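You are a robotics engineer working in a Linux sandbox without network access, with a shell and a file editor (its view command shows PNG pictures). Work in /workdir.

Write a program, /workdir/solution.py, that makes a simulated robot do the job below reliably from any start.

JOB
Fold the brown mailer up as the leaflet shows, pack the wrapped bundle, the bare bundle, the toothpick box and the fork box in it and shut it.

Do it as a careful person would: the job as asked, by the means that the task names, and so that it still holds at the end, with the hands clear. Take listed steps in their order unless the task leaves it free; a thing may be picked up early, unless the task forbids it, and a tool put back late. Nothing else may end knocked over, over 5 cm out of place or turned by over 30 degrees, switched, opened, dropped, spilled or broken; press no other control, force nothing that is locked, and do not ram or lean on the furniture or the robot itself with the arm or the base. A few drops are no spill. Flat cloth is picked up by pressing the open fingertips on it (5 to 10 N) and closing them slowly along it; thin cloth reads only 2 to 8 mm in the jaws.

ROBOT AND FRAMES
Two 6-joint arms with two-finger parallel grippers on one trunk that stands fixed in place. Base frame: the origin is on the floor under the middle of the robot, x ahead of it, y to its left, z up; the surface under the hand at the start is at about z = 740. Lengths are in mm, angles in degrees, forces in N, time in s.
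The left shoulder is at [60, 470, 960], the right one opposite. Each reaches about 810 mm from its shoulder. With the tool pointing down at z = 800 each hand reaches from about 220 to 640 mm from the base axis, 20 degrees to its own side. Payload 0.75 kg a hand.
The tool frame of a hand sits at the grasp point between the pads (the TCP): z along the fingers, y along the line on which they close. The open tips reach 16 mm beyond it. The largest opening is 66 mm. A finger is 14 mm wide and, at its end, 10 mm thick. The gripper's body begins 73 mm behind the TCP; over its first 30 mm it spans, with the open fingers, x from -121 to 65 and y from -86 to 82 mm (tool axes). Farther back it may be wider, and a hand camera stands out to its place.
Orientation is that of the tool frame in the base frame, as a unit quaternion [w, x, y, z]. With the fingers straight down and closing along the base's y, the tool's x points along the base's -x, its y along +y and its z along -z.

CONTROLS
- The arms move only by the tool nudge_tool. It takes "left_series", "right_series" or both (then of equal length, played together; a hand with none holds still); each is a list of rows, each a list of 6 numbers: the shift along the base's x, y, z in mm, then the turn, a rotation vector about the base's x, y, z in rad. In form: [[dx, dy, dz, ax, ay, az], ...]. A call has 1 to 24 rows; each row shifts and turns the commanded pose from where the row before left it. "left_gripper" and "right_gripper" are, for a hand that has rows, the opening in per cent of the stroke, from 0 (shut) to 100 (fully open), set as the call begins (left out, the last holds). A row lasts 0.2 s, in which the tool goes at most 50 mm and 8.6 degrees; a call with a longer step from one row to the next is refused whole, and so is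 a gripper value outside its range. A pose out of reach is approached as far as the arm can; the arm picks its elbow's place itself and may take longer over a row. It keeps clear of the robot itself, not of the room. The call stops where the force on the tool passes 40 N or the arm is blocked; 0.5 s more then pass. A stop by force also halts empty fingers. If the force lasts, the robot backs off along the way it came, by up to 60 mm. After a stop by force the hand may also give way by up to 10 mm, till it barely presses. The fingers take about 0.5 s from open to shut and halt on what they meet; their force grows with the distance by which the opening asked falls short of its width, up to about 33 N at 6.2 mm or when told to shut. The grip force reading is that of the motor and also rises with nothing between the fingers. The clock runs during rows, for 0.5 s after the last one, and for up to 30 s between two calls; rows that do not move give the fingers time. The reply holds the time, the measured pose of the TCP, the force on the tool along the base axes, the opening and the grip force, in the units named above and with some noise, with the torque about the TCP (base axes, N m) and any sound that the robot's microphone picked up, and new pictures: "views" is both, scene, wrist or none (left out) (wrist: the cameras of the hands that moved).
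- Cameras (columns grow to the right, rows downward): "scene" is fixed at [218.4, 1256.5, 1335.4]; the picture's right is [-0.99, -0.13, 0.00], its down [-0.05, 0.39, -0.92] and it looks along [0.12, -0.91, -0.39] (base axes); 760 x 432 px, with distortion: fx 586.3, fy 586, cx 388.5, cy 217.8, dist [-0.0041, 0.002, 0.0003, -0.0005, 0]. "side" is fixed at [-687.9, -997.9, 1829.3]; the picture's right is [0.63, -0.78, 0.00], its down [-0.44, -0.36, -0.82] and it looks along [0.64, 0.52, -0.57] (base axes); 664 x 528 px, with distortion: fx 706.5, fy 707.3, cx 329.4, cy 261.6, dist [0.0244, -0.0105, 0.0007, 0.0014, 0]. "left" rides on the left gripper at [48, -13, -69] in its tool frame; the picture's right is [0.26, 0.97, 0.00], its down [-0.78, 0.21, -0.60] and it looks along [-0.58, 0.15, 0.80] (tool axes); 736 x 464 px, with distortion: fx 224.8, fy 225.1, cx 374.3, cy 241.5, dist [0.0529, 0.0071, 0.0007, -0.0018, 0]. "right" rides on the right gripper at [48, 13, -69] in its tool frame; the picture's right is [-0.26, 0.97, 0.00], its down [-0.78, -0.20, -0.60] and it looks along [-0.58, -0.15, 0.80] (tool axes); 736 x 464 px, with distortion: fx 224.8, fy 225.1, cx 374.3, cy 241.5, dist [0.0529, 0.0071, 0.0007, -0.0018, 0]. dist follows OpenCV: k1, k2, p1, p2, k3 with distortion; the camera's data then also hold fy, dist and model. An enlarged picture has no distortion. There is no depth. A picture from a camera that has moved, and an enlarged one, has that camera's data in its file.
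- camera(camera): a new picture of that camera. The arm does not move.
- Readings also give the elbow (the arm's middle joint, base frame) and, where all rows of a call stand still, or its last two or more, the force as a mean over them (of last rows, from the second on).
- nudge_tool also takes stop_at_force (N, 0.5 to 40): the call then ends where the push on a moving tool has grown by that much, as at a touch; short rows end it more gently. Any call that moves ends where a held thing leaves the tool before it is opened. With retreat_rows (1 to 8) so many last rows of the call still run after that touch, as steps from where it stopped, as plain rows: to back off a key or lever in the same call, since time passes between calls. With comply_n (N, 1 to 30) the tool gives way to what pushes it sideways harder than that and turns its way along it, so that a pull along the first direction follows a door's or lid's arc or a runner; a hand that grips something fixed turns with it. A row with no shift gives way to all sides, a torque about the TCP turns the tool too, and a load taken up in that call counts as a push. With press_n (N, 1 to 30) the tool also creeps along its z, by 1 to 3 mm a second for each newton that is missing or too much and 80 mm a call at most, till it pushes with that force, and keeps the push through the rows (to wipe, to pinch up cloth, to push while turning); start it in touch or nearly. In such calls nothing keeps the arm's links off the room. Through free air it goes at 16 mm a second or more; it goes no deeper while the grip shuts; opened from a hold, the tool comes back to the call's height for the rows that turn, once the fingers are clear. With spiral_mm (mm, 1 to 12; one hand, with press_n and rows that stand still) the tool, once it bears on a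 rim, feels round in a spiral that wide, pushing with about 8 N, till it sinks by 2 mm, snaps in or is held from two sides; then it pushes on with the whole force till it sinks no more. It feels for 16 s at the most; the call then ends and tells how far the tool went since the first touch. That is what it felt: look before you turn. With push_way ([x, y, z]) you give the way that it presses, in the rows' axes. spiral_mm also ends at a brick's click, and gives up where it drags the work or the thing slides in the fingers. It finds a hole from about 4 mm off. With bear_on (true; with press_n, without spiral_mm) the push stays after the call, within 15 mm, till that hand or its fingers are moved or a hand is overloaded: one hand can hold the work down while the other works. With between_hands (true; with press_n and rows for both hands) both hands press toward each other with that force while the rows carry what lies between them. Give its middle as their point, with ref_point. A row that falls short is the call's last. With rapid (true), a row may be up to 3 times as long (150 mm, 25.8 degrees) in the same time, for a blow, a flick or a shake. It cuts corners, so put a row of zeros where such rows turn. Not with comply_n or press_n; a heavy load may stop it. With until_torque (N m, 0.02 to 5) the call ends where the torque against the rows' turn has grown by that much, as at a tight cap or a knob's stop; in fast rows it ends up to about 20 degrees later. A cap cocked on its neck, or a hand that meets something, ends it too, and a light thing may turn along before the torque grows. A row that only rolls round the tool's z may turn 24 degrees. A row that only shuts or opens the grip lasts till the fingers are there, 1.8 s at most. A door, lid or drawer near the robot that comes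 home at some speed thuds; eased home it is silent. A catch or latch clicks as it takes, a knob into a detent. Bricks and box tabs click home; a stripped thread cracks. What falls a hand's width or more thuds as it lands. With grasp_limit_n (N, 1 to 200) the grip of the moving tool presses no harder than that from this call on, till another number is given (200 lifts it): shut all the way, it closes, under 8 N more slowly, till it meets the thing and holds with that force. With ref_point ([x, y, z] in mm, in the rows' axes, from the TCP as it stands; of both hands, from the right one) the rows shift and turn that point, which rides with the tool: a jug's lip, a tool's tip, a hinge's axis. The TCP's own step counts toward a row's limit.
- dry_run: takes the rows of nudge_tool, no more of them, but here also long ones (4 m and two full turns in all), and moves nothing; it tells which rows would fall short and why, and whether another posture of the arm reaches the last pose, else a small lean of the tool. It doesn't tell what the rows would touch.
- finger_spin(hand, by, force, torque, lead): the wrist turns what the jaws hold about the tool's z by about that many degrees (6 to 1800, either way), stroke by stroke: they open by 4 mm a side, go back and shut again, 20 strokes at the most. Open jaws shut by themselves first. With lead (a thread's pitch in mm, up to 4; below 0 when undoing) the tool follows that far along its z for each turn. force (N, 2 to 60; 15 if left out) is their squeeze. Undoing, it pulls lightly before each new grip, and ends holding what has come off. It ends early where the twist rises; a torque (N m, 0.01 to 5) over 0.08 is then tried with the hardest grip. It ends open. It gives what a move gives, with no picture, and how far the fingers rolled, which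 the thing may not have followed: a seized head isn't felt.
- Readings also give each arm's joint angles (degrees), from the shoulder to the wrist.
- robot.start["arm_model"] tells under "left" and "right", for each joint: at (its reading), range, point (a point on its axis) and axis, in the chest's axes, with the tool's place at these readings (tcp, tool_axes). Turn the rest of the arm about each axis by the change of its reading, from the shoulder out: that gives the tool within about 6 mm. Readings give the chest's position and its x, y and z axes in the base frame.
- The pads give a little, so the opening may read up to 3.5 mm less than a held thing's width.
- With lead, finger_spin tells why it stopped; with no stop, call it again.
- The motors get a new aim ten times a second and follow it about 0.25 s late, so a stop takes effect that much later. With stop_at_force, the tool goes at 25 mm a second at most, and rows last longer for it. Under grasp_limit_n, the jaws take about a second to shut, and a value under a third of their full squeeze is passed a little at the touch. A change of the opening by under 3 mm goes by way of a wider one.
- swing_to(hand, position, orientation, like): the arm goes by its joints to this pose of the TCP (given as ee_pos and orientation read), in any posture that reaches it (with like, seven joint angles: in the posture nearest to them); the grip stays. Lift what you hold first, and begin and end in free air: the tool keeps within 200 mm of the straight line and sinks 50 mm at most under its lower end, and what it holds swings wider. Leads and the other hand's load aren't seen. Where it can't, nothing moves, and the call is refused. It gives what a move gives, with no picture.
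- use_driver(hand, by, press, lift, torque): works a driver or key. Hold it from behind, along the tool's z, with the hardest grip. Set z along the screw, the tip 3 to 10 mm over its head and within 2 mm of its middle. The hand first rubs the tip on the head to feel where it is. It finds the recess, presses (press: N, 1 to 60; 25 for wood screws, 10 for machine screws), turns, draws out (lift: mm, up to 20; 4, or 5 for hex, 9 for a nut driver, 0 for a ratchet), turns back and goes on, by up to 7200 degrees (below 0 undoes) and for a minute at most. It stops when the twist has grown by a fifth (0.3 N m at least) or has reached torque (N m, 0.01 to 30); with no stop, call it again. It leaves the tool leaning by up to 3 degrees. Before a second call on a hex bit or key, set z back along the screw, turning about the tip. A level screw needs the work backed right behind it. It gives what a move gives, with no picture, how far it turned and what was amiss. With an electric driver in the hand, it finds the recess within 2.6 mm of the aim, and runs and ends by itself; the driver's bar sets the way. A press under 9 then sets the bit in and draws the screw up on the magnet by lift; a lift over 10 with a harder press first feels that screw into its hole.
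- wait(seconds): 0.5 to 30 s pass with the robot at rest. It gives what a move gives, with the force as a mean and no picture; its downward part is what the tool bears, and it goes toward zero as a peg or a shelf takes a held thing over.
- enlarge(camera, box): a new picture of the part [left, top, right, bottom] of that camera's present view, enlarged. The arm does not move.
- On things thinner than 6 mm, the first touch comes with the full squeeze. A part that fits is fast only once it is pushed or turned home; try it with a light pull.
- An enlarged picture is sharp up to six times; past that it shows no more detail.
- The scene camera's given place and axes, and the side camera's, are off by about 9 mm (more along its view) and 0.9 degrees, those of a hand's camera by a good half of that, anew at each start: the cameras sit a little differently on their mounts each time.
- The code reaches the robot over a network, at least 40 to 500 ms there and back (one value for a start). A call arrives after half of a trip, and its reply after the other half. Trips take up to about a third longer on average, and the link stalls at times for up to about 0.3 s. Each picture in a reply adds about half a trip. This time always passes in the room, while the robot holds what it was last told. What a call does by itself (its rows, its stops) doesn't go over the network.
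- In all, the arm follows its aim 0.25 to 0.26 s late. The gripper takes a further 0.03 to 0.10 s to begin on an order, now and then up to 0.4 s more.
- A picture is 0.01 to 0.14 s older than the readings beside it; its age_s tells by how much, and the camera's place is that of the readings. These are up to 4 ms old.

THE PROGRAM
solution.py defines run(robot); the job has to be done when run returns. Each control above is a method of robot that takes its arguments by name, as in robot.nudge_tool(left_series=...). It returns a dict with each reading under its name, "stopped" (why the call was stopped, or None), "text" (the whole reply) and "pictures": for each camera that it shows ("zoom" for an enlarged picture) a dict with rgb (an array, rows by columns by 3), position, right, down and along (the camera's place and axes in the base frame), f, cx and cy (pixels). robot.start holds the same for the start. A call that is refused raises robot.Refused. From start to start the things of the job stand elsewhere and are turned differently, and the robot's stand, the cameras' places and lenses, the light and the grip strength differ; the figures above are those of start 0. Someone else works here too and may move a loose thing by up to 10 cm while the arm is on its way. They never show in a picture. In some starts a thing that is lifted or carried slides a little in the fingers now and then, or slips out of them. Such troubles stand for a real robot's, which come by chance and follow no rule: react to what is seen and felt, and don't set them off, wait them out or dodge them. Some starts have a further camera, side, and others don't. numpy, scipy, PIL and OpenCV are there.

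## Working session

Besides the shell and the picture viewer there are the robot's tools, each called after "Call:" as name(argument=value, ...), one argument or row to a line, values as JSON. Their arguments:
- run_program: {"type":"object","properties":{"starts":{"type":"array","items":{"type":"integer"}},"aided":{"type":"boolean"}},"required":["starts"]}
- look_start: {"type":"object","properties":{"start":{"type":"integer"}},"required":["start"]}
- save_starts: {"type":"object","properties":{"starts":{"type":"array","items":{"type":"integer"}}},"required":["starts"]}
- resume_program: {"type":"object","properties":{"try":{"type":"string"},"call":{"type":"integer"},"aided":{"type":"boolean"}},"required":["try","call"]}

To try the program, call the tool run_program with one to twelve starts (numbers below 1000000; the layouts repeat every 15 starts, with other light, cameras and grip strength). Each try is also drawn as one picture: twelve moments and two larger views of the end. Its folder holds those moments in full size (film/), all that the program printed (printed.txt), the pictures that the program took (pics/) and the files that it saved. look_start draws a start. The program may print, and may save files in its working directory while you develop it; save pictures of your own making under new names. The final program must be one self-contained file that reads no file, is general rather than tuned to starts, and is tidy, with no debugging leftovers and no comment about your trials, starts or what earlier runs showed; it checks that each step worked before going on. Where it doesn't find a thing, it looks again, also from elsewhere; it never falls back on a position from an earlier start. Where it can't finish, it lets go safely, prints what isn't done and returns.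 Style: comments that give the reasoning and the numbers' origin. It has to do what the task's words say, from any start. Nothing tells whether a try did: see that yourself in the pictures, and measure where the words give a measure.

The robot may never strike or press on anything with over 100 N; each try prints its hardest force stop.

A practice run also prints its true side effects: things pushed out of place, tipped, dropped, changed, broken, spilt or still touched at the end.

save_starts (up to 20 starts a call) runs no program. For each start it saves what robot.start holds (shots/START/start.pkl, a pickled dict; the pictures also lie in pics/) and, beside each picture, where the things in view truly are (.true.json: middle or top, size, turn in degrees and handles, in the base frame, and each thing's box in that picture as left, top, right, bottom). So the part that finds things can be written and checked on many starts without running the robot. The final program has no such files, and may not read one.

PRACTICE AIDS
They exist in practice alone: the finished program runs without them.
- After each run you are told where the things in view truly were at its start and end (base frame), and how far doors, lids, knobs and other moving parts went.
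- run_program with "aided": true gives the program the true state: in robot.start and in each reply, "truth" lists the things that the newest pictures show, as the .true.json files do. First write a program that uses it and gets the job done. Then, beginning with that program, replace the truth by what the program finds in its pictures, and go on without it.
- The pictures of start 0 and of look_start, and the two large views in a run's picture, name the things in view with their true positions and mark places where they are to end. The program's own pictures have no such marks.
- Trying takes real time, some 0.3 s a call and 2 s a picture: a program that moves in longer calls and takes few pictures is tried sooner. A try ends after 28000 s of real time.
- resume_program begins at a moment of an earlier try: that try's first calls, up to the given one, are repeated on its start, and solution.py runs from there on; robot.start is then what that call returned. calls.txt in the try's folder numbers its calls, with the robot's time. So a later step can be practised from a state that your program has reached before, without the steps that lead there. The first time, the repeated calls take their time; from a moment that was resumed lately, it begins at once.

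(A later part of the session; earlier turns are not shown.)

```bash
cd /workdir && cat src/y_debug.py src/x_geom.py; for d in runs/080_start306 runs/080_start301; do echo == $d; awk '/STEP right wing/{f=1} f' $d/log.txt | cut -c1-230 | head -70; done
```

```text
import pickle
_LOG = []
_T0 = time.time()
def LOG(*a):
    _LOG.append(' '.join(np.array2string(np.asarray(x), precision=1, suppress_small=True, max_line_width=300, formatter={'float_kind': lambda v: '%.1f' % v, 'int_kind': str}) if isinstance(x, np.ndarray) else ('%.2f' % x if isinstance(x, (float, np.floating)) else str(x)) for x in a))
    open('log.txt', 'w').write('\n'.join(_LOG) + '\n')
_CALLS = [0]
QUIET = [0]; JERR = [0]
DATA = []
def TRACE(rig, paths):
    if QUIET[0] and not rig.reply['stopped'] and 'out of reach' not in rig.reply['text']: return
    r = rig.reply
    o = ['  #%d t=%.1f' % (rig.robot.n, r['time_s'])]
    for h in paths:
        a = rig.arms[h]
        F = getattr(rig, 'frame', np.eye(4))
        o += [h[0].upper(), apply(inv(F), tip_of(a.pose)), 'err', (tip_of(a.pose) - tip_of(a.goal)) @ F[:3, :3], 'F', np.round(a.force).astype(int)] + (['op', '%.1f' % a.opening] if a.opening > 0.3 else [])
    if JERR[0]: o += [np.round(10 * (rig.arms[h].joints - rig.arms[h].aim)).astype(int) for h in paths]
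    if r['stopped']: o += ['STOPPED', r['stopped'][:230]]
    extra = [l for l in r['text'].split('\n') if not l.startswith(('time_s', 'left', 'right', 'chest')) and l.strip()]
    if 'truth' in r: o += [ANG(r)]
    LOG(*o, *[e[:150] for e in extra if 'picture' not in e and 'camera' not in e and not e.startswith('stop')], *[l[:200] for l in r['text'].split('\n') if 'out of reach' in l])
SEEN={}
def ANG(r):
    o=[]
    for k,v in TRUE.items():
        if abs(v-SEEN.get(k,0))>0.7: o.append('%s=%.0f'%(k.replace('left ','L').replace('right ','R').replace(' ','_'),v)); SEEN[k]=v
    m=' '.join('%d,%d,%d/%d/%d' % (*t['centre'], (t['yaw']+180)%180-90, t['tilt']) for t in r.get('truth', []) if t['name'] == 'brown mailer')
    if m!=SEEN.get('m'): o.append('| '+m); SEEN['m']=m
    return ' '.join(o)
class Counting:
    def __init__(self, robot, n=0):
        self._r, self.n, self.start, self.Refused = robot, n, robot.start, robot.Refused
        self.last = robot.start; NOTE(robot.start)
    def __getattr__(self, name):
        f = getattr(self._r, name)
        def g(**k):
            self.n += 1
            r = f(**k); NOTE(r); self.last = r
            for l in r['text'].split('\n'):
                if any(w in l for w in ('click', 'thud', 'sound', 'crack', 'heard')): LOG('  SOUND #%d' % self.n, l[:160])
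            return r
        return g
def SAVE(job, name):
    r, rep = job.robot, job.reply
    job.robot = None; job.reply = {k: v for k, v in rep.items() if k != 'pictures'}
    d = dict(job.__dict__); d['scene_start'] = d['scene_start'].__dict__ and {k: getattr(job.scene_start, k) for k in ('rgb', 'K', 'given')}; d['arms'] = {h: dict(a.__dict__, chain=a.chain.__dict__) for h, a in job.arms.items()}
    pickle.dump((r.n, d), open('ck_%03d.pkl' % r.n, 'wb'))
    job.robot, job.reply = r, rep
    LOG('CK', r.n, 'real %.0f' % (time.time() - _T0))
def LOAD(cls, robot, path):
    n, d = pickle.load(open(path, 'rb'))
    job = cls.__new__(cls); job.__dict__.update(d); job.robot = Counting(robot, n); job.arms = {}
    for h, a in d['arms'].items():
        arm = Arm.__new__(Arm); arm.push = NO_PUSH; arm.out_of_step = False; arm.__dict__.update(a); arm.chain = Chain.__new__(Chain); arm.chain.__dict__.update(a['chain']); job.arms[h] = arm
    v = d['scene_start']; T = v['given']; job.scene_start = View(dict(rgb=v['rgb'], f=v['K'][0, 0], fy=v['K'][1, 1], cx=v['K'][0, 2], cy=v['K'][1, 2], right=T[:3, 0], down=T[:3, 1], along=T[:3, 2], position=T[:3, 3]))
    JOB.append(job); TRUE.update(job.angles); NOTE(robot.start)
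    return job
_SN = [0]
def SNAP(job, tag, centre=(0, 0, 40), width=420, cam='scene'):
    c = apply(inv(job.scene), apply(job.frame, centre)); uv = c[:2] / c[2] * job.scene_start.K[0, 0] + job.scene_start.K[:2, 2]; w = width / c[2] * job.scene_start.K[0, 0]
    x0 = np.clip(uv[0] - w / 2, 0, 760 - w); y0 = np.clip(uv[1] - w * 0.284, 0, 432 - w * .568)
    r = job.robot.enlarge(camera='scene', box=[int(x0), int(y0), int(x0 + w), int(y0 + w * 0.568)])
    im = np.ascontiguousarray(r['pictures']['zoom']['rgb'][..., ::-1]).copy(); _SN[0] += 1
    cv2.putText(im, '%d %s' % (_SN[0], tag), (5, 24), 0, 0.8, (0, 0, 255), 2); cv2.imwrite('snap_%02d.jpg' % _SN[0], im)
    LOG('SNAP', _SN[0], tag, ANG(r), *[x for h,a in job.arms.items() for x in (h[0].upper(), (tip_of(a.pose)-tip_of(a.goal))@job.frame[:3,:3], 'op%.1f'%a.opening)])
    return r


def run(robot):
    try: go(robot)
    except Trouble as e:
        LOG('TROUBLE',e)
        if JOB: SNAP(JOB[0],'trouble',(0,0,60),560)
JOB=[]
TRUE={}
def short(n): return n[13:].replace('wall top','top').replace(' wall','').replace('lid wing','wing').replace('tuck flap','tuck')
LAST={}
def THING_ERR(j,thing,T):
    t=LAST.get(thing.name)
    if t is None: return ''
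    if T is None: return 'true %s yaw %d tilt %d'%(np.round(apply(inv(j.frame),t['centre'])).astype(int),t['yaw'],t['tilt'])
    return 'off %s %.0f t%d'%(np.round((T[:3,3]-t['centre'])@j.frame[:3,:3]).astype(int),(yaw_of(T)-t['yaw']-(90 if t['size'][1]>t['size'][0] else 0)+90)%180-90,t['tilt'])
def NOTE(r):
    for t in r.get('truth',[]):
        if t['name'] in [k.name for k in THINGS]+['brown mailer']:
            o=LAST.get(t['name']); c=np.array(t['centre']); LAST[t['name']]=t
            if o and np.linalg.norm(c-o['centre'])>12 and c[2]<752 and o['centre'][2]<752 and t['name']!='brown mailer': LOG('  MOVED',t['name'],'t=%.0f'%r.get('time_s',0),np.array(o['centre']),o['yaw'],'->',c,t['yaw'],t['tilt'],'hands',*[tip_of(a.pose) for j in JOB for a in j.arms.values()])
    for t in r.get('truth',[]):
        if 'now' in t and t['name'].startswith('brown mailer '): TRUE[short(t['name'])]=t['now']
def true_pose(r):
    T={t['name']:t for t in r['truth']}; m=T['brown mailer']
    A=[(0,0)]; B=[m['centre'][:2]]
    for n,p in {'left outer wall':(0,137.2),'right outer wall':(0,-137.2),'front wall':(-55.5,0),'back wall':(55.5,0)}.items():
        if 'brown mailer '+n in T: A.append(p); B.append(T['brown mailer '+n]['pivot'][:2])
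    A=np.array(A,float);B=np.array(B,float); a=A-A.mean(0); b=B-B.mean(0); y0=np.radians((m['yaw']+180)%180-90); w=8000
    yaw=np.arctan2((a[:,0]*b[:,1]-a[:,1]*b[:,0]).sum()+w*np.sin(y0),(a*b).sum()+w*np.cos(y0)); R=rot(EZ,np.degrees(yaw))
    return pose(R,np.append(B.mean(0)-R[:2,:2]@A.mean(0),740))
def PEEK(j,frame=True):
    r=j.robot.last; j.angles.update({k:v for k,v in TRUE.items() if k in HINGES})
    if frame:
        F=getattr(j,'bias',np.eye(4))@true_pose(r); d=inv(j.frame)@F; j.frame=F
        LOG('PEEK moved',d[:2,3],'%.1f'%yaw_of(d),ANG(r))
    else: LOG('PEEK',ANG(r))
def SHOT(j,views,states,loose):
    d=dict(states=states,loose=loose,true=dict(TRUE),truth=j.robot.last.get('truth'),bias=getattr(j,'bias',np.eye(4)),
           views=[dict(png=cv2.imencode('.png',v.rgb)[1],K=v.K,pose=v.pose,tint=v.tint) for v in views])
    pickle.dump(d,open('shot_%03d.pkl'%j.robot.n,'wb'))
def BIAS(j):
    if 'truth' in j.robot.start: j.bias=j.frame@inv(true_pose(j.robot.start)); LOG('bias',(j.frame-true_pose(j.robot.start))[:2,3],yaw_of(j.bias))
    SAVE(j,'survey')
def brief(k): return k.replace('left ','L').replace('right ','R').replace(' ','_')
def LOOKED(j,state,misfit,expected):
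    r=j.robot.last; f,a=state; o=['LOOK #%d %.3f'%(j.robot.n,misfit),f[:2,3],'%.1f'%yaw_of(f)]
    if any(t['name']=='brown mailer' for t in r.get('truth',[])) and a['rock']<4:
        e=inv(j.bias@true_pose(r))@f; o+=['err',e[:2,3],'%.1f'%yaw_of(e)]
    LOG(*o,*['%s=%.0f/%.0f'%(brief(k),v,TRUE.get(k,-99)) for k,v in a.items() if k in expected or abs(v-TRUE.get(k,v))>4],'|',ANG(r))


from scipy.spatial import cKDTree, ConvexHull
def _box(x,y,z): return np.array([(a,b,c) for a in x for b in y for c in z],float)
def _surf(V,d=3.5):
    H=ConvexHull(V); out=[]
    for t in V[H.simplices]:
        n=int(max(np.linalg.norm(t[0]-t[1]),np.linalg.norm(t[0]-t[2]),np.linalg.norm(t[1]-t[2]))/d)+1
        a,b=np.meshgrid(np.arange(n+1),np.arange(n+1)); k=a+b<=n
        out.append(t[0]+a[k,None]/n*(t[1]-t[0])+b[k,None]/n*(t[2]-t[0]))
    P=np.concatenate(out); return P[np.unique(np.round(P/(d*.7)).astype(int),axis=0,return_index=True)[1]]
PAD=_box((-7,7),(0,9.5),(16,-13)); FING0=_box((-7.8,7.8),(1.5,15.4),(-13,-20.5))
FING=_box((-17.8,14),(1.5,23.3),(-20.5,-44)); FING2=_box((-25.7,25.7),(4,25.3),(-44,-73))
def _cyl(r,z0,z1): return np.array([(r*np.cos(a),r*np.sin(a),z) for a in np.arange(8)*np.pi/4 for z in (z0,z1)])
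def _fixed(s): return {'rail':_box((-21,21),(-82,82),(-73,-99)),'plate':_box((-34,34),(-35,35),(-95,-99)),'cube':_box((39,65),(-s*13-13,-s*13+13),(-67,-93)),'motor':_box((-39,14),(-23,23),(-88,-133)),
   'd405':np.array([(x,y,z) for x,z in ((-118,-114),(-103,-90),(-62,-113),(-76,-138),(-38,-133),(-38,-115)) for y in (-23,23)],float),'wrist':_cyl(40,-133,-225)}
_S={'pad':_surf(PAD,2),'fing':np.concatenate([_surf(FING),_surf(FING0)]),'fing2':_surf(FING2)}; _F={h:{k:(V,_surf(V,4.5)) for k,V in _fixed(SIDE[h]).items()} for h in HANDS}
_FORE=_cyl(36,0,300); _FORES=_surf(_FORE,9)
_DT={n:cv2.distanceTransform((PANEL_MAP!=k).astype(np.uint8),cv2.DIST_L2,5)/MAP_SCALE for k,n in enumerate(NAMES)}
def card_gap(P,poses,names=NAMES):
    best=(1e9,None)
    for n in names:
        L=apply(inv(poses[n]),P); c=(L[:,:2]-MAP_ORIGIN)*MAP_SCALE; cc=np.clip(c,0,np.array(PANEL_MAP.shape[::-1])-1); i=np.round(cc).astype(int)
        d=np.hypot(_DT[n][i[:,1],i[:,0]]+np.linalg.norm(c-cc,axis=1)/MAP_SCALE,np.maximum(np.abs(L[:,2])-1.5,0)).min()
        if d<best[0]: best=(d,n)
    return best

def cloud(hand,chain,q,g):
    T,ax,pt=chain.frames(q); out={}
    for s,n in ((1,'+'),(-1,'-')):
        for k in ('pad','fing','fing2'): out[k+n]=apply(T,(_S[k][::3]+[0,g/2,0])*[1,s,1])
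    for k,(V,S) in _F[hand].items(): out[k]=apply(T,S[::3])
    out['fore']=apply(hand_pose(pt[2],pt[3]-pt[2],ax[1],np.zeros(3)),_FORES[::2])
    return out
CHECK=[1]
def PLAN(rig,plan,speed,grip):
    if not CHECK[0] or getattr(rig,'frame',None) is None: return
    poses=panel_poses(tilted(rig.frame,rig.angles.get("rock",0)),{**rig.angles,**TRUE}); worst={}; n=len(plan['left'])
    moving=[h for h in HANDS if np.abs(plan[h][-1][0]-rig.arms[h].aim-rig.arms[h].offset).max()>0.5]
    if not moving: return
    for i in range(n):
        C={h:cloud(h,rig.arms[h].chain,plan[h][i][0],(grip or {}).get(h,rig.arms[h].opening)) for h in HANDS}
        for h in moving:
            for k,P in C[h].items():
                found=[]
                if k[:3] not in ("pad","fin") or (speed>=100 and i>=2): found.append((*card_gap(P,poses),6))
                if k[:3] not in ('pad','fin'): found.append((P[:,2].min()-TABLE,'table',25))
                found.append((np.maximum(P[:,0]-160,P[:,2]-838).min(),'stand',8))
                found.append((np.maximum(np.maximum(640-P[:,0],P[:,1]+80),P[:,2]-980).min(),'leaflet',10))
                for d,name,lim in found:
                    key='%s %s/%s'%(h[0].upper(),k.strip('+-'),name)
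                    if d<lim and d<worst.get(key,(99,))[0]: worst[key]=(d,i)
        if i%2==0:
            d=cKDTree(np.concatenate(list(C['left'].values()))[::2]).query(np.concatenate(list(C['right'].values()))[::2],distance_upper_bound=40)[0].min()
            if d<25 and d<worst.get('hands',(99,))[0]: worst['hands']=(d,i)
    if worst:
        import sys
        f=sys._getframe(2); LOG('  NEAR %s:%s:%d'%((f.f_back or f).f_code.co_name,f.f_code.co_name,f.f_lineno),'#%d'%(rig.robot.n+1),'; '.join('%s %.0f@%d/%d'%(k,d,i,n) for k,(d,i) in worst.items()))
== runs/080_start306
STEP right wing t=956
right wing 130.00 back=88 Rtop=82 Rinner=97 Rwing=142 lid=-4 | 357,34,741/4/0
LOOK #360 0.012 [362.9 36.4] 4.2 err [2.8 -0.0] -0.1 back=88/88 Ltop=80/88 Linner=96/91 Rwing=86/85 | Rwing=85 lid=-1 | 356,35,741/4/0
LOOK #365 0.027 [361.4 37.4] 4.2 err [1.4 1.4] -0.1 Ltop=80/88 Linner=96/91 Rwing=86/85 | 
CK 366 real 1533
STEP left wing t=1040
left wing 130.00 Ltop=88 Linner=91 Lwing=134 back=90 lid=-3 | 356,34,741/4/0
LOOK #387 0.012 [362.6 35.4] 4.0 err [2.8 0.0] -0.1 back=92/90 Lwing=83/80 Ltop=80/88 Linner=96/92 | Lwing=80 lid=-0
LOOK #392 0.043 [361.7 36.5] 4.2 err [1.8 0.9] 0.1 Lwing=82/80 Ltop=80/88 Linner=96/92 | 
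CK 393 real 1650
STEP shut the lid t=1129
pinch 1.70 lid=0 | 356,34,742/4/0
  #406 t=1182.4 L [-39.1 101.9 137.9] err [21.3 -0.1 30.5] F [0 0 5] op 2.2 R [67.5 -105.8 3.4] err [-0.5 -2.8 -3.1] F [-1 -2 2] STOPPED stopped in row 19 (left hand): the force on the tool passed its limit at 40 N (the readings a
HALT stopped in row 19 (left hand): the force on the tool passed its limit at 40 N (the readings are from after the stop); the commanded pose is now the measured one
LOOK #418 0.003 [353.2 59.0] -5.7 err [1.3 1.7] -0.1 lid=9/0 tuck=49/48 Ltop=79/94 Linner=96/86 | Ltop=94 tuck=48 | 348,56,741/-6/0
CK 418 real 1744
STEP shut the lid t=1209
pinch 2.00 lid=10 tuck=47 | 349,56,742/-6/0
  #430 t=1255.8 L [-39.3 102.3 138.2] err [22.7 0.3 32.7] F [1 0 2] op 2.2 R [67.3 -104.9 3.7] err [-0.7 -1.9 -2.8] F [-1 -2 2] STOPPED stopped in row 19 (left hand): the force on the tool passed its limit at 40 N (the readings ar
HALT stopped in row 19 (left hand): the force on the tool passed its limit at 40 N (the readings are from after the stop); the commanded pose is now the measured one
LOOK #441 0.000 [352.6 58.5] -7.3 err [0.9 1.1] -0.2 lid=11/12 tuck=50/75 Ltop=79/94 Linner=96/86 | Ltop=94 lid=12 | 348,56,741/-7/0
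CK 441 real 1827
STEP shut the lid t=1281
pinch 2.10 tuck=49 | 350,56,742/-7/1
  #452 t=1326.7 L [-37.1 103.1 137.1] err [25.1 1.1 31.7] F [-2 0 5] op 2.1 R [68.3 -104.0 3.5] err [0.3 -1.0 -3.0] F [-2 -1 1] STOPPED stopped in row 19 (left hand): the force on the tool passed its limit at 40 N (the readings ar
HALT stopped in row 19 (left hand): the force on the tool passed its limit at 40 N (the readings are from after the stop); the commanded pose is now the measured one
LOOK #463 0.000 [347.4 79.7] -15.1 err [1.0 1.1] -0.1 lid=11/12 tuck=51/50 Ltop=79/94 Linner=96/86 | Ltop=94 tuck=50 | 343,78,741/-15/0
CK 463 real 1904
STEP shut the lid t=1351
pinch 1.80 | 349,76,745/-16/3
  #475 t=1397.1 L [-37.6 103.8 136.2] err [24.7 1.8 30.9] F [-1 -1 4] op 2.1 R [69.5 -103.6 3.7] err [1.5 -0.6 -2.8] F [-2 -2 3] STOPPED stopped in row 19 (left hand): the force on the tool passed its limit at 40 N (the readings a
HALT stopped in row 19 (left hand): the force on the tool passed its limit at 40 N (the readings are from after the stop); the commanded pose is now the measured one
LOOK #485 0.005 [349.3 78.2] -15.3 err [0.5 1.2] 0.1 lid=11/13 tuck=51/76 Ltop=79/94 Linner=96/86 | Ltop=94 | 345,76,741/-16/0
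CK 485 real 1985
TROUBLE could not shut the lid
SNAP 1 trouble  L [-4.4 0.1 -6.9] op66.1 R [-4.0 -3.7 -3.4] op65.9
== runs/080_start301
STEP right wing t=1020
right wing 130.00 Rtop=80 Rinner=99 Rwing=139 back=88 lid=-4 | 358,36,741/4/0
LOOK #369 0.024 [360.6 35.8] 3.7 err [2.4 0.2] 0.1 back=88/88 Ltop=83/88 Linner=95/91 Rwing=85/83 Rinner=95/99 | Rwing=83 lid=-1
LOOK #374 0.010 [359.4 35.7] 3.9 err [1.1 0.1] 0.4 Ltop=83/88 Linner=95/91 Rwing=83/83 Rinner=95/99 | 
CK 375 real 1629
STEP left wing t=1108
left wing 130.00 Ltop=88 Linner=91 Lwing=133 lid=-4 | 358,35,741/4/0
LOOK #396 0.016 [359.8 33.9] 3.7 err [2.3 0.4] -0.0 back=89/88 Lwing=84/79 Ltop=83/88 Rtop=84/80 Rinner=95/100 | Lwing=79 lid=-0 | 357,34,741/4/0
LOOK #401 0.011 [358.7 34.1] 3.8 err [1.2 0.6] 0.0 Lwing=81/79 Ltop=83/88 Rtop=84/80 Rinner=95/100 | 
CK 402 real 1740
STEP left wing t=1201
left wing 142.00 Lwing=149 back=86 lid=-4 | 358,35,741/4/0
LOOK #422 0.021 [360.4 34.7] 3.6 err [2.9 0.1] -0.1 back=87/86 Lwing=90/89 Ltop=83/88 Rtop=84/79 Rinner=95/100 | Lwing=89 lid=-1 | 357,35,741/4/0
LOOK #427 0.008 [359.1 35.0] 3.7 err [1.6 0.8] 0.0 Lwing=90/89 Ltop=83/88 Rtop=84/79 Rinner=95/100 | 
CK 428 real 1850
STEP shut the lid t=1289
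pinch 1.40 tuck=-0 | 359,34,741/4/0
LOOK #449 0.001 [357.8 35.6] 3.7 err [0.9 -0.9] -0.0 lid=33/32 tuck=44/44 Ltop=83/88 Rtop=84/79 Rinner=95/100 | Rwing=84 back=89 lid=32 tuck=44 | 357,37,741/4/0
CK 449 real 1953
[126.5 184.0 18.0 2.0] err [-6.1 0.8 -7.6] Rwing=87 lid=45 tuck=48 | 359,37,741/4/0
[131.7 202.7 16.0 2.0] err [-5.0 1.4 -4.4] lid=50 tuck=54 | 360,37,741/5/0
[136.8 221.3 14.0 2.0] err [-3.4 0.9 1.7] Rfront_ear=90 lid=52 tuck=63
[142.0 240.0 12.0 2.0] err [-3.8 0.9 4.1] back=90 lid=55 tuck=74 | 362,37,742/5/0
[146 256 3 4] err [-4.0 0.8 2.9] lid=58 tuck=88
[151 261 8 6] err [-2.8 1.4 0.0] Rwing=88 lid=64 tuck=94 | 363,37,741/4/0
[157 267 14 6] err [-0.2 1.6 9.9] | 363,38,741/4/0
[163 273 20 6] err [0.7 -0.8 19.4] | 362,37,741/5/0
LOOK #460 0.001 [360.8 36.6] 4.5 err [-1.6 0.6] 0.1 lid=67/64 tuck=104/94 Ltop=83/88 Rwing=83/88 Rtop=84/79 Rinner=95/100 | 
eased [-8.0 -99.3 100.2] lid=60 tuck=80 | 365,39,741/3/0
err [-3.7 0.1 5.9] Rtop=79 lid=86 tuck=33
LOOK #474 0.000 [366.2 38.0] 2.7 err [1.4 0.5] 0.2 lid=54/55 tuck=51/48 Ltop=83/88 Rwing=83/88 Rtop=84/79 Rinner=95/100 | back=91 lid=55 tuck=48 | 365,38,741/3/0
CK 474 real 2072
STEP shut the lid t=1457
[144.5 207.0 18.0 2.0] err [0.3 3.0 -7.3] lid=60 tuck=52 | 369,39,741/4/0
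[143.7 218.0 16.0 2.0] err [-1.1 4.0 -7.1] tuck=60 | 369,39,742/4/0
[142.8 229.0 14.0 2.0] err [-1.7 3.7 -5.7] tuck=71 | 369,39,742/4/1
[142.0 240.0 12.0 2.0] err [-1.5 3.5 -2.8] Rinner=100 lid=58 tuck=85 | 369,39,743/4/2
[146 256 3 4] err [-2.7 1.8 -2.3] lid=62 tuck=95 | 368,39,743/4/2
[151 261 8 6] err [-2.6 2.3 -8.3] lid=70 tuck=97 | 369,39,742/4/1
[157 267 14 6] err [-1.5 3.4 -8.7] lid=75 | 370,40,742/3/1
[163 273 20 6] err [-0.4 4.2 -5.9] lid=79 tuck=98 | 372,40,741/3/0
LOOK #490 0.002 [373.2 39.1] 2.8 err [1.4 -0.4] 0.2 lid=73/79 tuck=104/98 Ltop=83/88 Rwing=83/89 Rtop=84/79 Rinner=95/100 | 
eased [-13.2 -94.5 74.5] back=90 tuck=95 | 372,41,741/2/0
err [3.0 2.0 -0.2] Rwing=89 lid=92 tuck=87 | 371,39,741/2/0
LOOK #504 0.001 [373.8 38.1] 1.4 err [2.6 0.7] -0.1 lid=90/92 tuck=88/87 Ltop=83/88 Rwing=83/89 Rtop=84/79 Rinner=95/100 | | 371,38,741/2/0
CK 504 real 2195
END true [33 -2 13] yaw -178 tilt 0 true [-3 -4 13] yaw 1 tilt 0 true [15 59 33] yaw -89 tilt 0 true [ 17 -43  33] yaw 92 tilt 0 real 2195
```

```bash
cd /workdir && for d in runs/077_start201 runs/077_start207 runs/078_start300 runs/078_start302 runs/078_start303; do echo == $d; awk '/STEP right wing/{f=1} f' $d/log.txt | grep -v '^CK' | sed -E 's/ (Ltop|Rtop|Linner|Rinner)=[0-9\/]+//g' | cut -c1-150 | grep -v '^STEP' | head -40; done
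```

```text
== runs/077_start201
right wing 130.00 back=85 Rwing=127 lid=-3 | 353,34,741/4/0
LOOK #412 0.010 [359.3 36.9] 4.1 err [2.5 0.0] -0.5 front=73/84 back=86/85 Rwing=84/76 | Rwing=76 lid=-0 | 353,35,741/4/0
LOOK #417 0.014 [358.5 37.5] 4.2 err [1.7 1.0] -0.3 Rwing=77/76 | 
left wing 130.00 back=89 Lwing=146 lid=-3 | 354,36,741/4/0
LOOK #439 0.003 [359.5 37.7] 4.0 err [2.0 -0.0] -0.4 back=91/89 Lwing=86/87 | Lwing=87 lid=-1
LOOK #444 0.018 [358.9 38.9] 4.0 err [1.6 1.2] -0.4 Lwing=89/87 | 
right wing 149.05 back=85 Rwing=148 lid=-4 | 353,37,741/4/0
LOOK #463 0.002 [359.1 39.6] 4.2 err [2.7 -0.2] -0.2 back=87/85 Rwing=83/88 | Rwing=88 lid=-0 | 353,38,741/4/0
LOOK #468 0.013 [358.2 40.7] 4.1 err [1.9 1.2] -0.2 Rwing=89/88 | 
pinch 1.70 tuck=-0 | 353,38,742/4/0
LOOK #490 0.005 [359.5 41.6] 3.7 err [0.9 -0.1] -0.0 lid=30/32 tuck=45/45 | back=89 lid=32 tuck=45 | 355,40,741/3/0
[125.7 183.6 18.0 2.0] err [-9.2 -2.5 -7.2] lid=43 tuck=50 | 355,39,741/3/0
[131.1 202.4 16.0 2.0] err [-7.0 -1.8 -5.9] lid=49 tuck=56 | 358,40,741/4/0
[136.6 221.2 14.0 2.0] err [-3.1 -1.6 0.2] lid=50 tuck=68
[142.0 240.0 12.0 2.0] err [-2.2 -1.2 0.3] lid=55 tuck=82 | 360,41,741/4/0
[146 256 3 4] err [0.1 -1.0 -0.3] lid=58 tuck=98
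[151 261 8 6] err [0.7 -1.2 -0.9] lid=62 tuck=99
[157 267 14 6] err [1.0 -0.7 -1.4] lid=69 | 360,41,741/3/0
[163 273 20 6] err [1.8 0.3 -0.9] lid=74 tuck=101 | 362,42,741/3/0
LOOK #501 0.000 [366.9 41.8] 2.9 err [1.5 -1.4] -0.2 lid=72/74 tuck=110/101 | 
eased lid=72 tuck=95 | 362,42,741/2/0
err [0.7 1.2 -1.9] Rwing=89 lid=94 tuck=85
LOOK #511 0.000 [367.1 43.5] 2.1 err [2.0 0.8] -0.2 lid=88/94 tuck=88/85 | Lwing=89 | 361,41,741/2/0
END true [30 -5 13] yaw -179 tilt 0 true [-8 -7 13] yaw 1 tilt 0 true [ 9 57 33] yaw -89 tilt 0 true [  8 -49  33] yaw 91 tilt 0 real 1653
== runs/077_start207
right wing 130.00 back=88 Rfront_ear=90 Rwing=141 lid=-4 | 361,34,741/4/0
LOOK #430 0.026 [361.1 32.5] 4.5 err [1.5 -0.2] 0.3 front=73/84 back=88/88 Rwing=86/84 | Rwing=84 lid=-1
LOOK #435 0.052 [359.0 32.3] 4.3 err [-0.5 -0.1] 0.1 front=73/84 Rwing=83/84 | 
left wing 130.00 back=90 Lwing=144 lid=-4 | 360,33,741/4/0
LOOK #457 0.021 [360.3 31.1] 4.6 err [1.6 -0.6] 0.4 front=72/84 back=91/90 Lwing=84/86 | Lwing=86 lid=-1
LOOK #462 0.048 [358.8 31.0] 4.4 err [0.0 -0.5] 0.3 front=73/84 Lwing=86/86 | 
pinch 2.10 | 360,33,742/4/0
LOOK #484 0.001 [361.6 32.0] 3.4 err [2.2 -1.7] 0.4 lid=31/32 tuck=42/42 | back=91 Rwing=85 lid=32 tuck=42 | 361,35,741/3/0
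[127.9 184.2 18.0 2.0] err [-11.4 -1.7 0.4] Rwing=87 lid=40 tuck=45
[132.6 202.8 16.0 2.0] err [-8.7 -1.6 -2.2] lid=46 tuck=56 | 364,36,741/4/0
[137.3 221.4 14.0 2.0] err [-8.3 -2.0 1.5] lid=49 tuck=65 | 364,36,742/4/0
[142.0 240.0 12.0 2.0] err [-6.8 -2.1 2.0] Rwing=88 lid=52 tuck=82 | 364,35,742/5/0
[146 256 3 4] err [-5.7 -1.7 2.1] lid=54 tuck=96
[151 261 8 6] err [-3.0 -1.5 0.2] lid=60 tuck=103 | 365,36,741/4/0
[157 267 14 6] err [-2.1 -0.3 -0.1] lid=66 | 366,37,742/4/0
[163 273 20 6] err [-0.7 1.0 -0.4] lid=72 tuck=106 | 368,37,742/3/0
LOOK #495 0.000 [368.3 33.8] 3.3 err [1.8 -2.1] 0.4 lid=71/72 tuck=110/106 Rwing=83/88 | 
  #496 t=1559.9 L [-34.9 -98.0 84.7] err [-0.4 1.4 4.0] F [-11 19 -2] op 42.3 R [61.1 -105.0 2.7] err [0.9 -1.0 -3.8] F [-5 -4 0] STOPPED stopped in r
HALT stopped in row 22 (left hand): the held thing left the tool; the commanded pose is now the measured one
LOOK #505 0.000 [367.8 35.9] 2.7 err [2.2 -0.4] 0.3 lid=67/67 tuck=101/98 Rwing=83/88 | Lwing=88
[158.7 254.6 18.0 2.0] err [3.5 1.8 1.2] | 371,39,741/4/0
[158.7 249.7 16.0 2.0] err [3.8 2.7 -1.9] lid=68 | 372,39,741/3/0
[158.7 244.9 14.0 2.0] err [4.4 2.7 -2.5] 
[158.7 240.0 12.0 2.0] err [4.9 2.8 -2.4] 
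[146 256 3 4] err [-2.7 2.2 -3.5] lid=60 tuck=106 | 371,38,743/4/2
[151 261 8 6] err [-2.1 2.1 -8.2] lid=67 tuck=110 | 371,38,742/4/1
[157 267 14 6] err [-0.8 2.5 -8.1] lid=72 | 372,39,742/4/1
[163 273 20 6] err [0.3 3.2 -8.1] lid=78 tuck=111 | 373,39,742/3/0
LOOK #521 0.000 [372.8 36.5] 3.5 err [1.4 -1.1] 0.5 lid=78/78 tuck=110/111 Rwing=83/89 | 
eased lid=68 tuck=102 | 371,38,741/4/0
err [1.2 1.9 0.3] front=84 Rwing=89 lid=91 tuck=88 | 369,38,741/3/0
LOOK #531 0.000 [369.5 35.9] 3.5 err [1.8 0.2] 0.3 lid=86/92 tuck=88/88 Rwing=83/89 | | 369,37,741/3/0
END true [33  2 13] yaw -176 tilt 0 true [-2 -3 13] yaw 4 tilt 0 true [14 60 33] yaw -85 tilt 0 true [ 14 -45  33] yaw 95 tilt 0 real 1839
== runs/078_start300
right wing 130.00 back=88 lid=-4 Rback_ear=90 Rwing=140 | 354,38,741/4/0
LOOK #341 0.001 [360.5 37.4] 3.6 err [2.6 0.6] 0.0 back=88/88 Rwing=84/83 | lid=-1 Rwing=83 | 353,39,741/4/0
LOOK #346 0.013 [358.9 35.7] 3.6 err [0.6 -1.0] 0.0 Rwing=84/83 | 
left wing 130.00 back=89 Lwing=139 lid=-4 | 353,37,741/4/0
LOOK #368 0.003 [359.5 34.7] 3.4 err [2.3 0.3] -0.2 back=90/89 Lwing=85/83 | Lwing=83 lid=-1 | 352,36,741/4/0
LOOK #373 0.027 [358.2 33.9] 3.6 err [0.8 -0.6] -0.1 Lwing=83/83 | 
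pinch 1.70 tuck=0 | 353,36,742/4/0
LOOK #395 0.019 [360.7 35.8] 3.6 err [1.2 -0.1] 0.2 lid=29/29 tuck=50/46 | back=91 Lwing=84 lid=29 tuck=46 | 355,38,741/4/0
[126.0 188.1 18.0 2.0] err [-7.9 -1.2 -4.1] lid=40 Rwing=87 tuck=57 | 356,37,741/5/0
[131.4 205.4 16.0 2.0] err [-7.4 -1.6 -1.4] lid=44 tuck=63
[136.7 222.7 14.0 2.0] err [-5.0 -1.7 2.0] lid=47 tuck=75 | 356,37,742/5/0
[142.0 240.0 12.0 2.0] err [-3.9 -1.7 3.7] lid=51 Rwing=88 tuck=89
[146 256 3 4] err [-1.1 -1.5 4.5] lid=53 tuck=105 | 357,37,742/4/0
[151 261 8 6] err [-0.6 -0.9 -0.9] lid=61 tuck=110 | 357,38,742/4/0
[157 267 14 6] err [-0.2 0.2 -2.2] lid=68 | 359,39,742/3/0
[163 273 20 6] err [1.7 1.2 -1.2] lid=74 Rwing=88 tuck=112 | 360,39,742/3/0
LOOK #406 0.002 [367.0 36.3] 2.3 err [1.7 -0.9] 0.1 lid=72/74 tuck=104/112 Rwing=84/88 | 
eased [-10.7 -97.1 79.5] lid=68 tuck=100 | 361,40,742/2/0
err [1.2 1.0 1.1] front=83 lid=91 tuck=88 | 359,38,741/1/0
LOOK #420 0.001 [365.7 35.1] 0.7 err [1.8 -0.2] 0.2 lid=86/91 tuck=85/88 Lwing=83/89 Rwing=84/89 | Lwing=89 | 359,37,741/1/0
END true [27  5 13] yaw -179 tilt 0 true [-9 -3 13] yaw 1 tilt 0 true [ 8 63 33] yaw -89 tilt 0 true [  8 -41  33] yaw 92 tilt 0 real 1438
== runs/078_start302
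right wing 130.00 Rwing=147 back=88 lid=-4 | 353,34,741/3/0
LOOK #343 0.011 [360.6 38.3] 3.6 err [1.9 0.4] -0.2 back=89/88 Rwing=85/88 | Rwing=88 lid=-1 | 353,35,741/3/0
LOOK #348 0.023 [359.2 38.0] 4.1 err [0.6 0.1] 0.3 Rwing=86/88 | 
left wing 130.00 back=89 Lwing=131 lid=-4 | 352,34,741/3/0
LOOK #370 0.012 [360.0 37.2] 3.6 err [2.2 0.3] -0.2 back=90/89 Lwing=84/78 | Lwing=78 lid=-0
LOOK #375 0.043 [358.4 37.1] 3.7 err [0.3 0.3] 0.0 Lwing=78/78 | 
left wing 146.24 back=85 Lwing=142 lid=-4 | 352,33,741/3/0
LOOK #396 0.015 [359.6 35.5] 3.5 err [2.8 0.5] -0.3 back=87/85 Lwing=86/85 | Lwing=85 lid=-0 | 351,32,741/3/0
LOOK #401 0.012 [357.6 35.4] 3.7 err [0.5 0.4] -0.1 Lwing=85/85 | 
pinch 2.00 tuck=-0 | 351,32,742/3/0
LOOK #423 0.007 [359.0 36.6] 3.5 err [1.2 -1.3] -0.0 lid=33/33 tuck=41/43 | back=91 Lwing=85 lid=33 tuck=43 | 352,35,741/3/0
[128.5 183.6 18.0 2.0] err [-11.7 -1.7 -8.0] lid=45 tuck=47 | 352,34,741/3/0
[133.0 202.4 16.0 2.0] err [-10.4 -1.2 -7.8] lid=51 tuck=54 | 354,35,741/4/0
[137.5 221.2 14.0 2.0] err [-8.8 -1.4 -3.5] lid=53 tuck=65
[142.0 240.0 12.0 2.0] err [-7.5 -1.2 -1.3] lid=55 tuck=81 | 355,35,742/4/0
[146 256 3 4] err [-6.3 -1.0 1.2] lid=57 tuck=91
[151 261 8 6] err [-3.9 -1.1 0.1] lid=62 tuck=97
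[157 267 14 6] err [-3.7 -1.3 -0.6] lid=68 tuck=98 | 355,35,741/4/0
[163 273 20 6] err [-2.6 -0.2 -0.6] lid=74 tuck=100 | 356,36,742/3/0
LOOK #434 0.001 [363.1 38.8] 3.6 err [0.9 -0.0] -0.1 lid=73/74 tuck=106/100 | | 356,36,741/3/0
eased [-13.8 -100.0 80.1] tuck=97 | 357,37,741/2/0
err [-0.1 1.8 0.4] Rwing=89 front=83 lid=92 tuck=87 | 357,36,741/2/0
LOOK #448 0.000 [364.2 39.1] 2.4 err [1.7 0.2] -0.1 lid=93/92 tuck=88/87 Lwing=85/89 | Lwing=89
END true [29 -3 13] yaw -178 tilt 0 true [-12  -5  13] yaw 2 tilt 0 true [ 5 58 33] yaw -87 tilt 0 true [  9 -45  33] yaw 94 tilt 0 real 1569
== runs/078_start303
right wing 130.00 Rwing=140 back=87 lid=-4 | 349,37,741/4/0
LOOK #372 0.011 [358.7 36.2] 3.7 err [2.0 -0.3] -0.0 back=87/87 Rwing=85/83 | Rwing=83 lid=-1 | 349,38,741/4/0
LOOK #377 0.021 [356.7 35.9] 3.7 err [-0.2 -0.5] 0.1 Rwing=81/83 | 
left wing 130.00 Lwing=138 back=90 lid=-4 | 348,37,741/4/0
LOOK #399 0.005 [357.7 35.5] 3.8 err [1.4 -0.0] 0.1 back=90/90 Lwing=81/82 | front=84 Lwing=82 lid=-1
LOOK #404 0.021 [356.4 35.3] 3.8 err [-0.0 -0.1] 0.1 Lwing=81/82 | 
right wing 141.75 Rwing=144 back=88 lid=-4 | 348,38,741/4/0
LOOK #423 0.004 [357.4 36.3] 3.8 err [1.1 -0.2] 0.0 back=89/88 Rwing=83/86 | Rwing=86 lid=-0
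LOOK #428 0.014 [356.4 36.2] 3.7 err [-0.1 -0.2] 0.0 Rwing=84/86 | 
left wing 141.61 Lwing=154 back=87 lid=-4 | 349,39,741/4/0
LOOK #449 0.004 [358.0 37.3] 3.6 err [1.3 -0.2] -0.1 back=87/87 Lwing=87/92 | Lwing=92 lid=-1
LOOK #454 0.011 [357.0 36.5] 3.6 err [0.1 -0.9] 0.0 Lwing=92/92 | 
pinch 1.90 | 349,39,742/4/0
LOOK #476 0.000 [357.8 37.1] 3.8 err [0.3 -1.6] 0.0 lid=32/32 tuck=44/45 | back=90 lid=32 tuck=45 | 349,40,741/4/0
[126.7 184.5 18.0 2.0] err [-8.4 -1.1 -5.3] Rwing=87 lid=43 tuck=51 | 349,40,741/5/0
[131.8 203.0 16.0 2.0] err [-7.0 -1.4 -3.2] lid=48 tuck=58 | 350,40,741/5/0
[136.9 221.5 14.0 2.0] err [-5.7 -1.2 0.3] lid=51 tuck=68 | 351,40,741/5/0
[142.0 240.0 12.0 2.0] err [-3.6 -1.5 2.5] lid=54 tuck=83 | 351,40,742/5/0
[146 256 3 4] err [-2.1 -1.4 2.1] Rwing=88 lid=57 tuck=98 | 351,40,741/5/0
[151 261 8 6] err [-0.8 -0.1 -2.4] lid=64 tuck=103 | 353,41,741/4/0
[157 267 14 6] err [0.0 0.7 -2.2] lid=69 tuck=104 | 354,42,741/4/0
[163 273 20 6] err [0.6 1.5 -2.7] lid=76 | 355,42,741/3/0
LOOK #487 0.000 [363.2 39.6] 2.7 err [0.5 -0.8] 0.2 lid=77/76 tuck=105/105 Rwing=84/88 | | 355,42,742/3/0
eased [-9.9 -98.8 78.0] lid=73 tuck=96 | 355,42,741/3/0
err [0.6 1.0 0.3] Rwing=89 lid=93 tuck=86 | 354,42,741/3/0
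LOOK #501 0.001 [363.6 40.0] 1.7 err [1.6 0.5] -0.4 lid=89/93 tuck=88/86 Rwing=84/89 | | 354,41,741/3/0
END true [27  3 13] yaw -177 tilt 0 true [-12   0  13] yaw 2 tilt 0 true [ 2 61 33] yaw -88 tilt 0 true [  6 -43  33] yaw 94 tilt 0 real 1897
```

```bash
cd /workdir && for k in "wrapped" "bare" "toothpick" "fork"; do echo == $k; for f in runs/07[78]_*/log.txt runs/080_*/log.txt; do awk -v k="$k" '/^STEP/{on=($2==k)} on&&/^seek/{s=s" s"$5} on&&/^ look/{s=s" l"$2":"$3} on&&/^ in jaws/{s=s" j"$3} on&&/^ placed/{s=s" P"$2} END{if(s)print substr(FILENAME,6,12) s}' $f; done; done | cut -c1-170
```

```text
== wrapped
077_start201 s0.87 l0:0.89 l1:0.80 j0.04 P0.67
077_start207 s0.92 l0:0.91 l1:0.88 j0.60 P0.63
078_start300 s0.91 l0:0.89 l1:0.85 j0.73 P0.75
078_start302 s0.90 l0:0.89 l1:0.88 j0.17 P0.69
078_start303 s0.86 l0:0.88 l1:0.84 j0.32 P0.72
078_start305 s0.84 l0:0.90 l1:0.85 j0.88 P0.76
080_start301 s0.82 l0:0.90 l1:0.88 j0.88 P0.74
080_start304 s0.92 l0:0.91 l1:0.87 j0.84
080_start305 s0.80 l0:0.90 l1:0.87 j0.87
080_start306 s0.86 l0:0.87 l1:0.84 j0.88 P0.73
080_start307 s0.90 l0:0.90 l1:0.86 j0.88
080_start308 s0.89 l0:0.90 l1:0.83 j0.85 P0.78 s0.79 l0:0.89 l1:0.86
080_start310 s0.77 l0:0.81 l1:0.78 j0.81
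080_start311 s0.82 l0:0.89 l1:0.83 j0.83
080_start312 s0.93 l0:0.91 l1:0.88 l0:0.90 l1:0.89 j0.83 P0.77 s0.83 l0:0.90 l1:0.88
080_start313 s0.88 l0:0.87 l1:0.88 j0.85
080_start314 s0.88 l0:0.88 l1:0.26 s0.87 l0:0.88 l1:0.24 s0.87 l0:0.88 l1:0.13 s0.87 l0:0.88 l1:0.26 s0.87 l0:0.89 l1:0.27
== bare
077_start201 s0.70 l0:0.74 l1:0.74 j0.82 P0.69
077_start207 s0.69 l0:0.69 l1:0.72 j0.85 P0.65
078_start300 s0.64 l0:0.70 l1:0.74 j0.76 P0.62
078_start302 s0.48 l0:0.70 l1:0.72 j0.83 P0.69
078_start303 s0.72 l0:0.76 l1:0.78 j0.80 P0.70
078_start305 s0.58 l0:0.72 l1:0.80
080_start301 s0.63 l0:0.72 l1:0.77 j0.83 P0.69
080_start306 s0.72 l0:0.65 l1:0.67 j0.73 P0.62
== toothpick
077_start201 s0.91 l0:0.89 l1:0.89 j0.92 P0.76
077_start207 s0.88 l0:0.90 l1:0.90 j0.91 P0.78
078_start300 s0.89 l0:0.89 l1:0.88 j0.91 P0.80
078_start302 s0.86 l0:0.93 l1:0.93 j0.93 P0.78
078_start303 s0.94 l0:0.89 l1:0.90 j0.93 P0.78
080_start301 s0.92 l0:0.94 l1:0.92 j0.95 P0.81
080_start306 s0.90 l0:0.90 l1:0.86 j0.89 P0.75
== fork
077_start201 s0.90 l0:0.95 l1:0.91 j0.98 P0.94
077_start207 s0.90 l0:0.93 l1:0.90 j0.99 P0.96
078_start300 s0.87 l0:0.93 l1:0.91 j0.96 P0.95
078_start302 s0.85 l0:0.88 l1:0.93 j0.99 P0.94
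078_start303 s0.84 l0:0.89 l1:0.90 j0.95 P0.91
080_start301 s0.86 l0:0.90 l1:0.94 j0.97 P0.95
080_start306 s0.69 l0:0.90 l1:0.90 j0.97 P0.90
```

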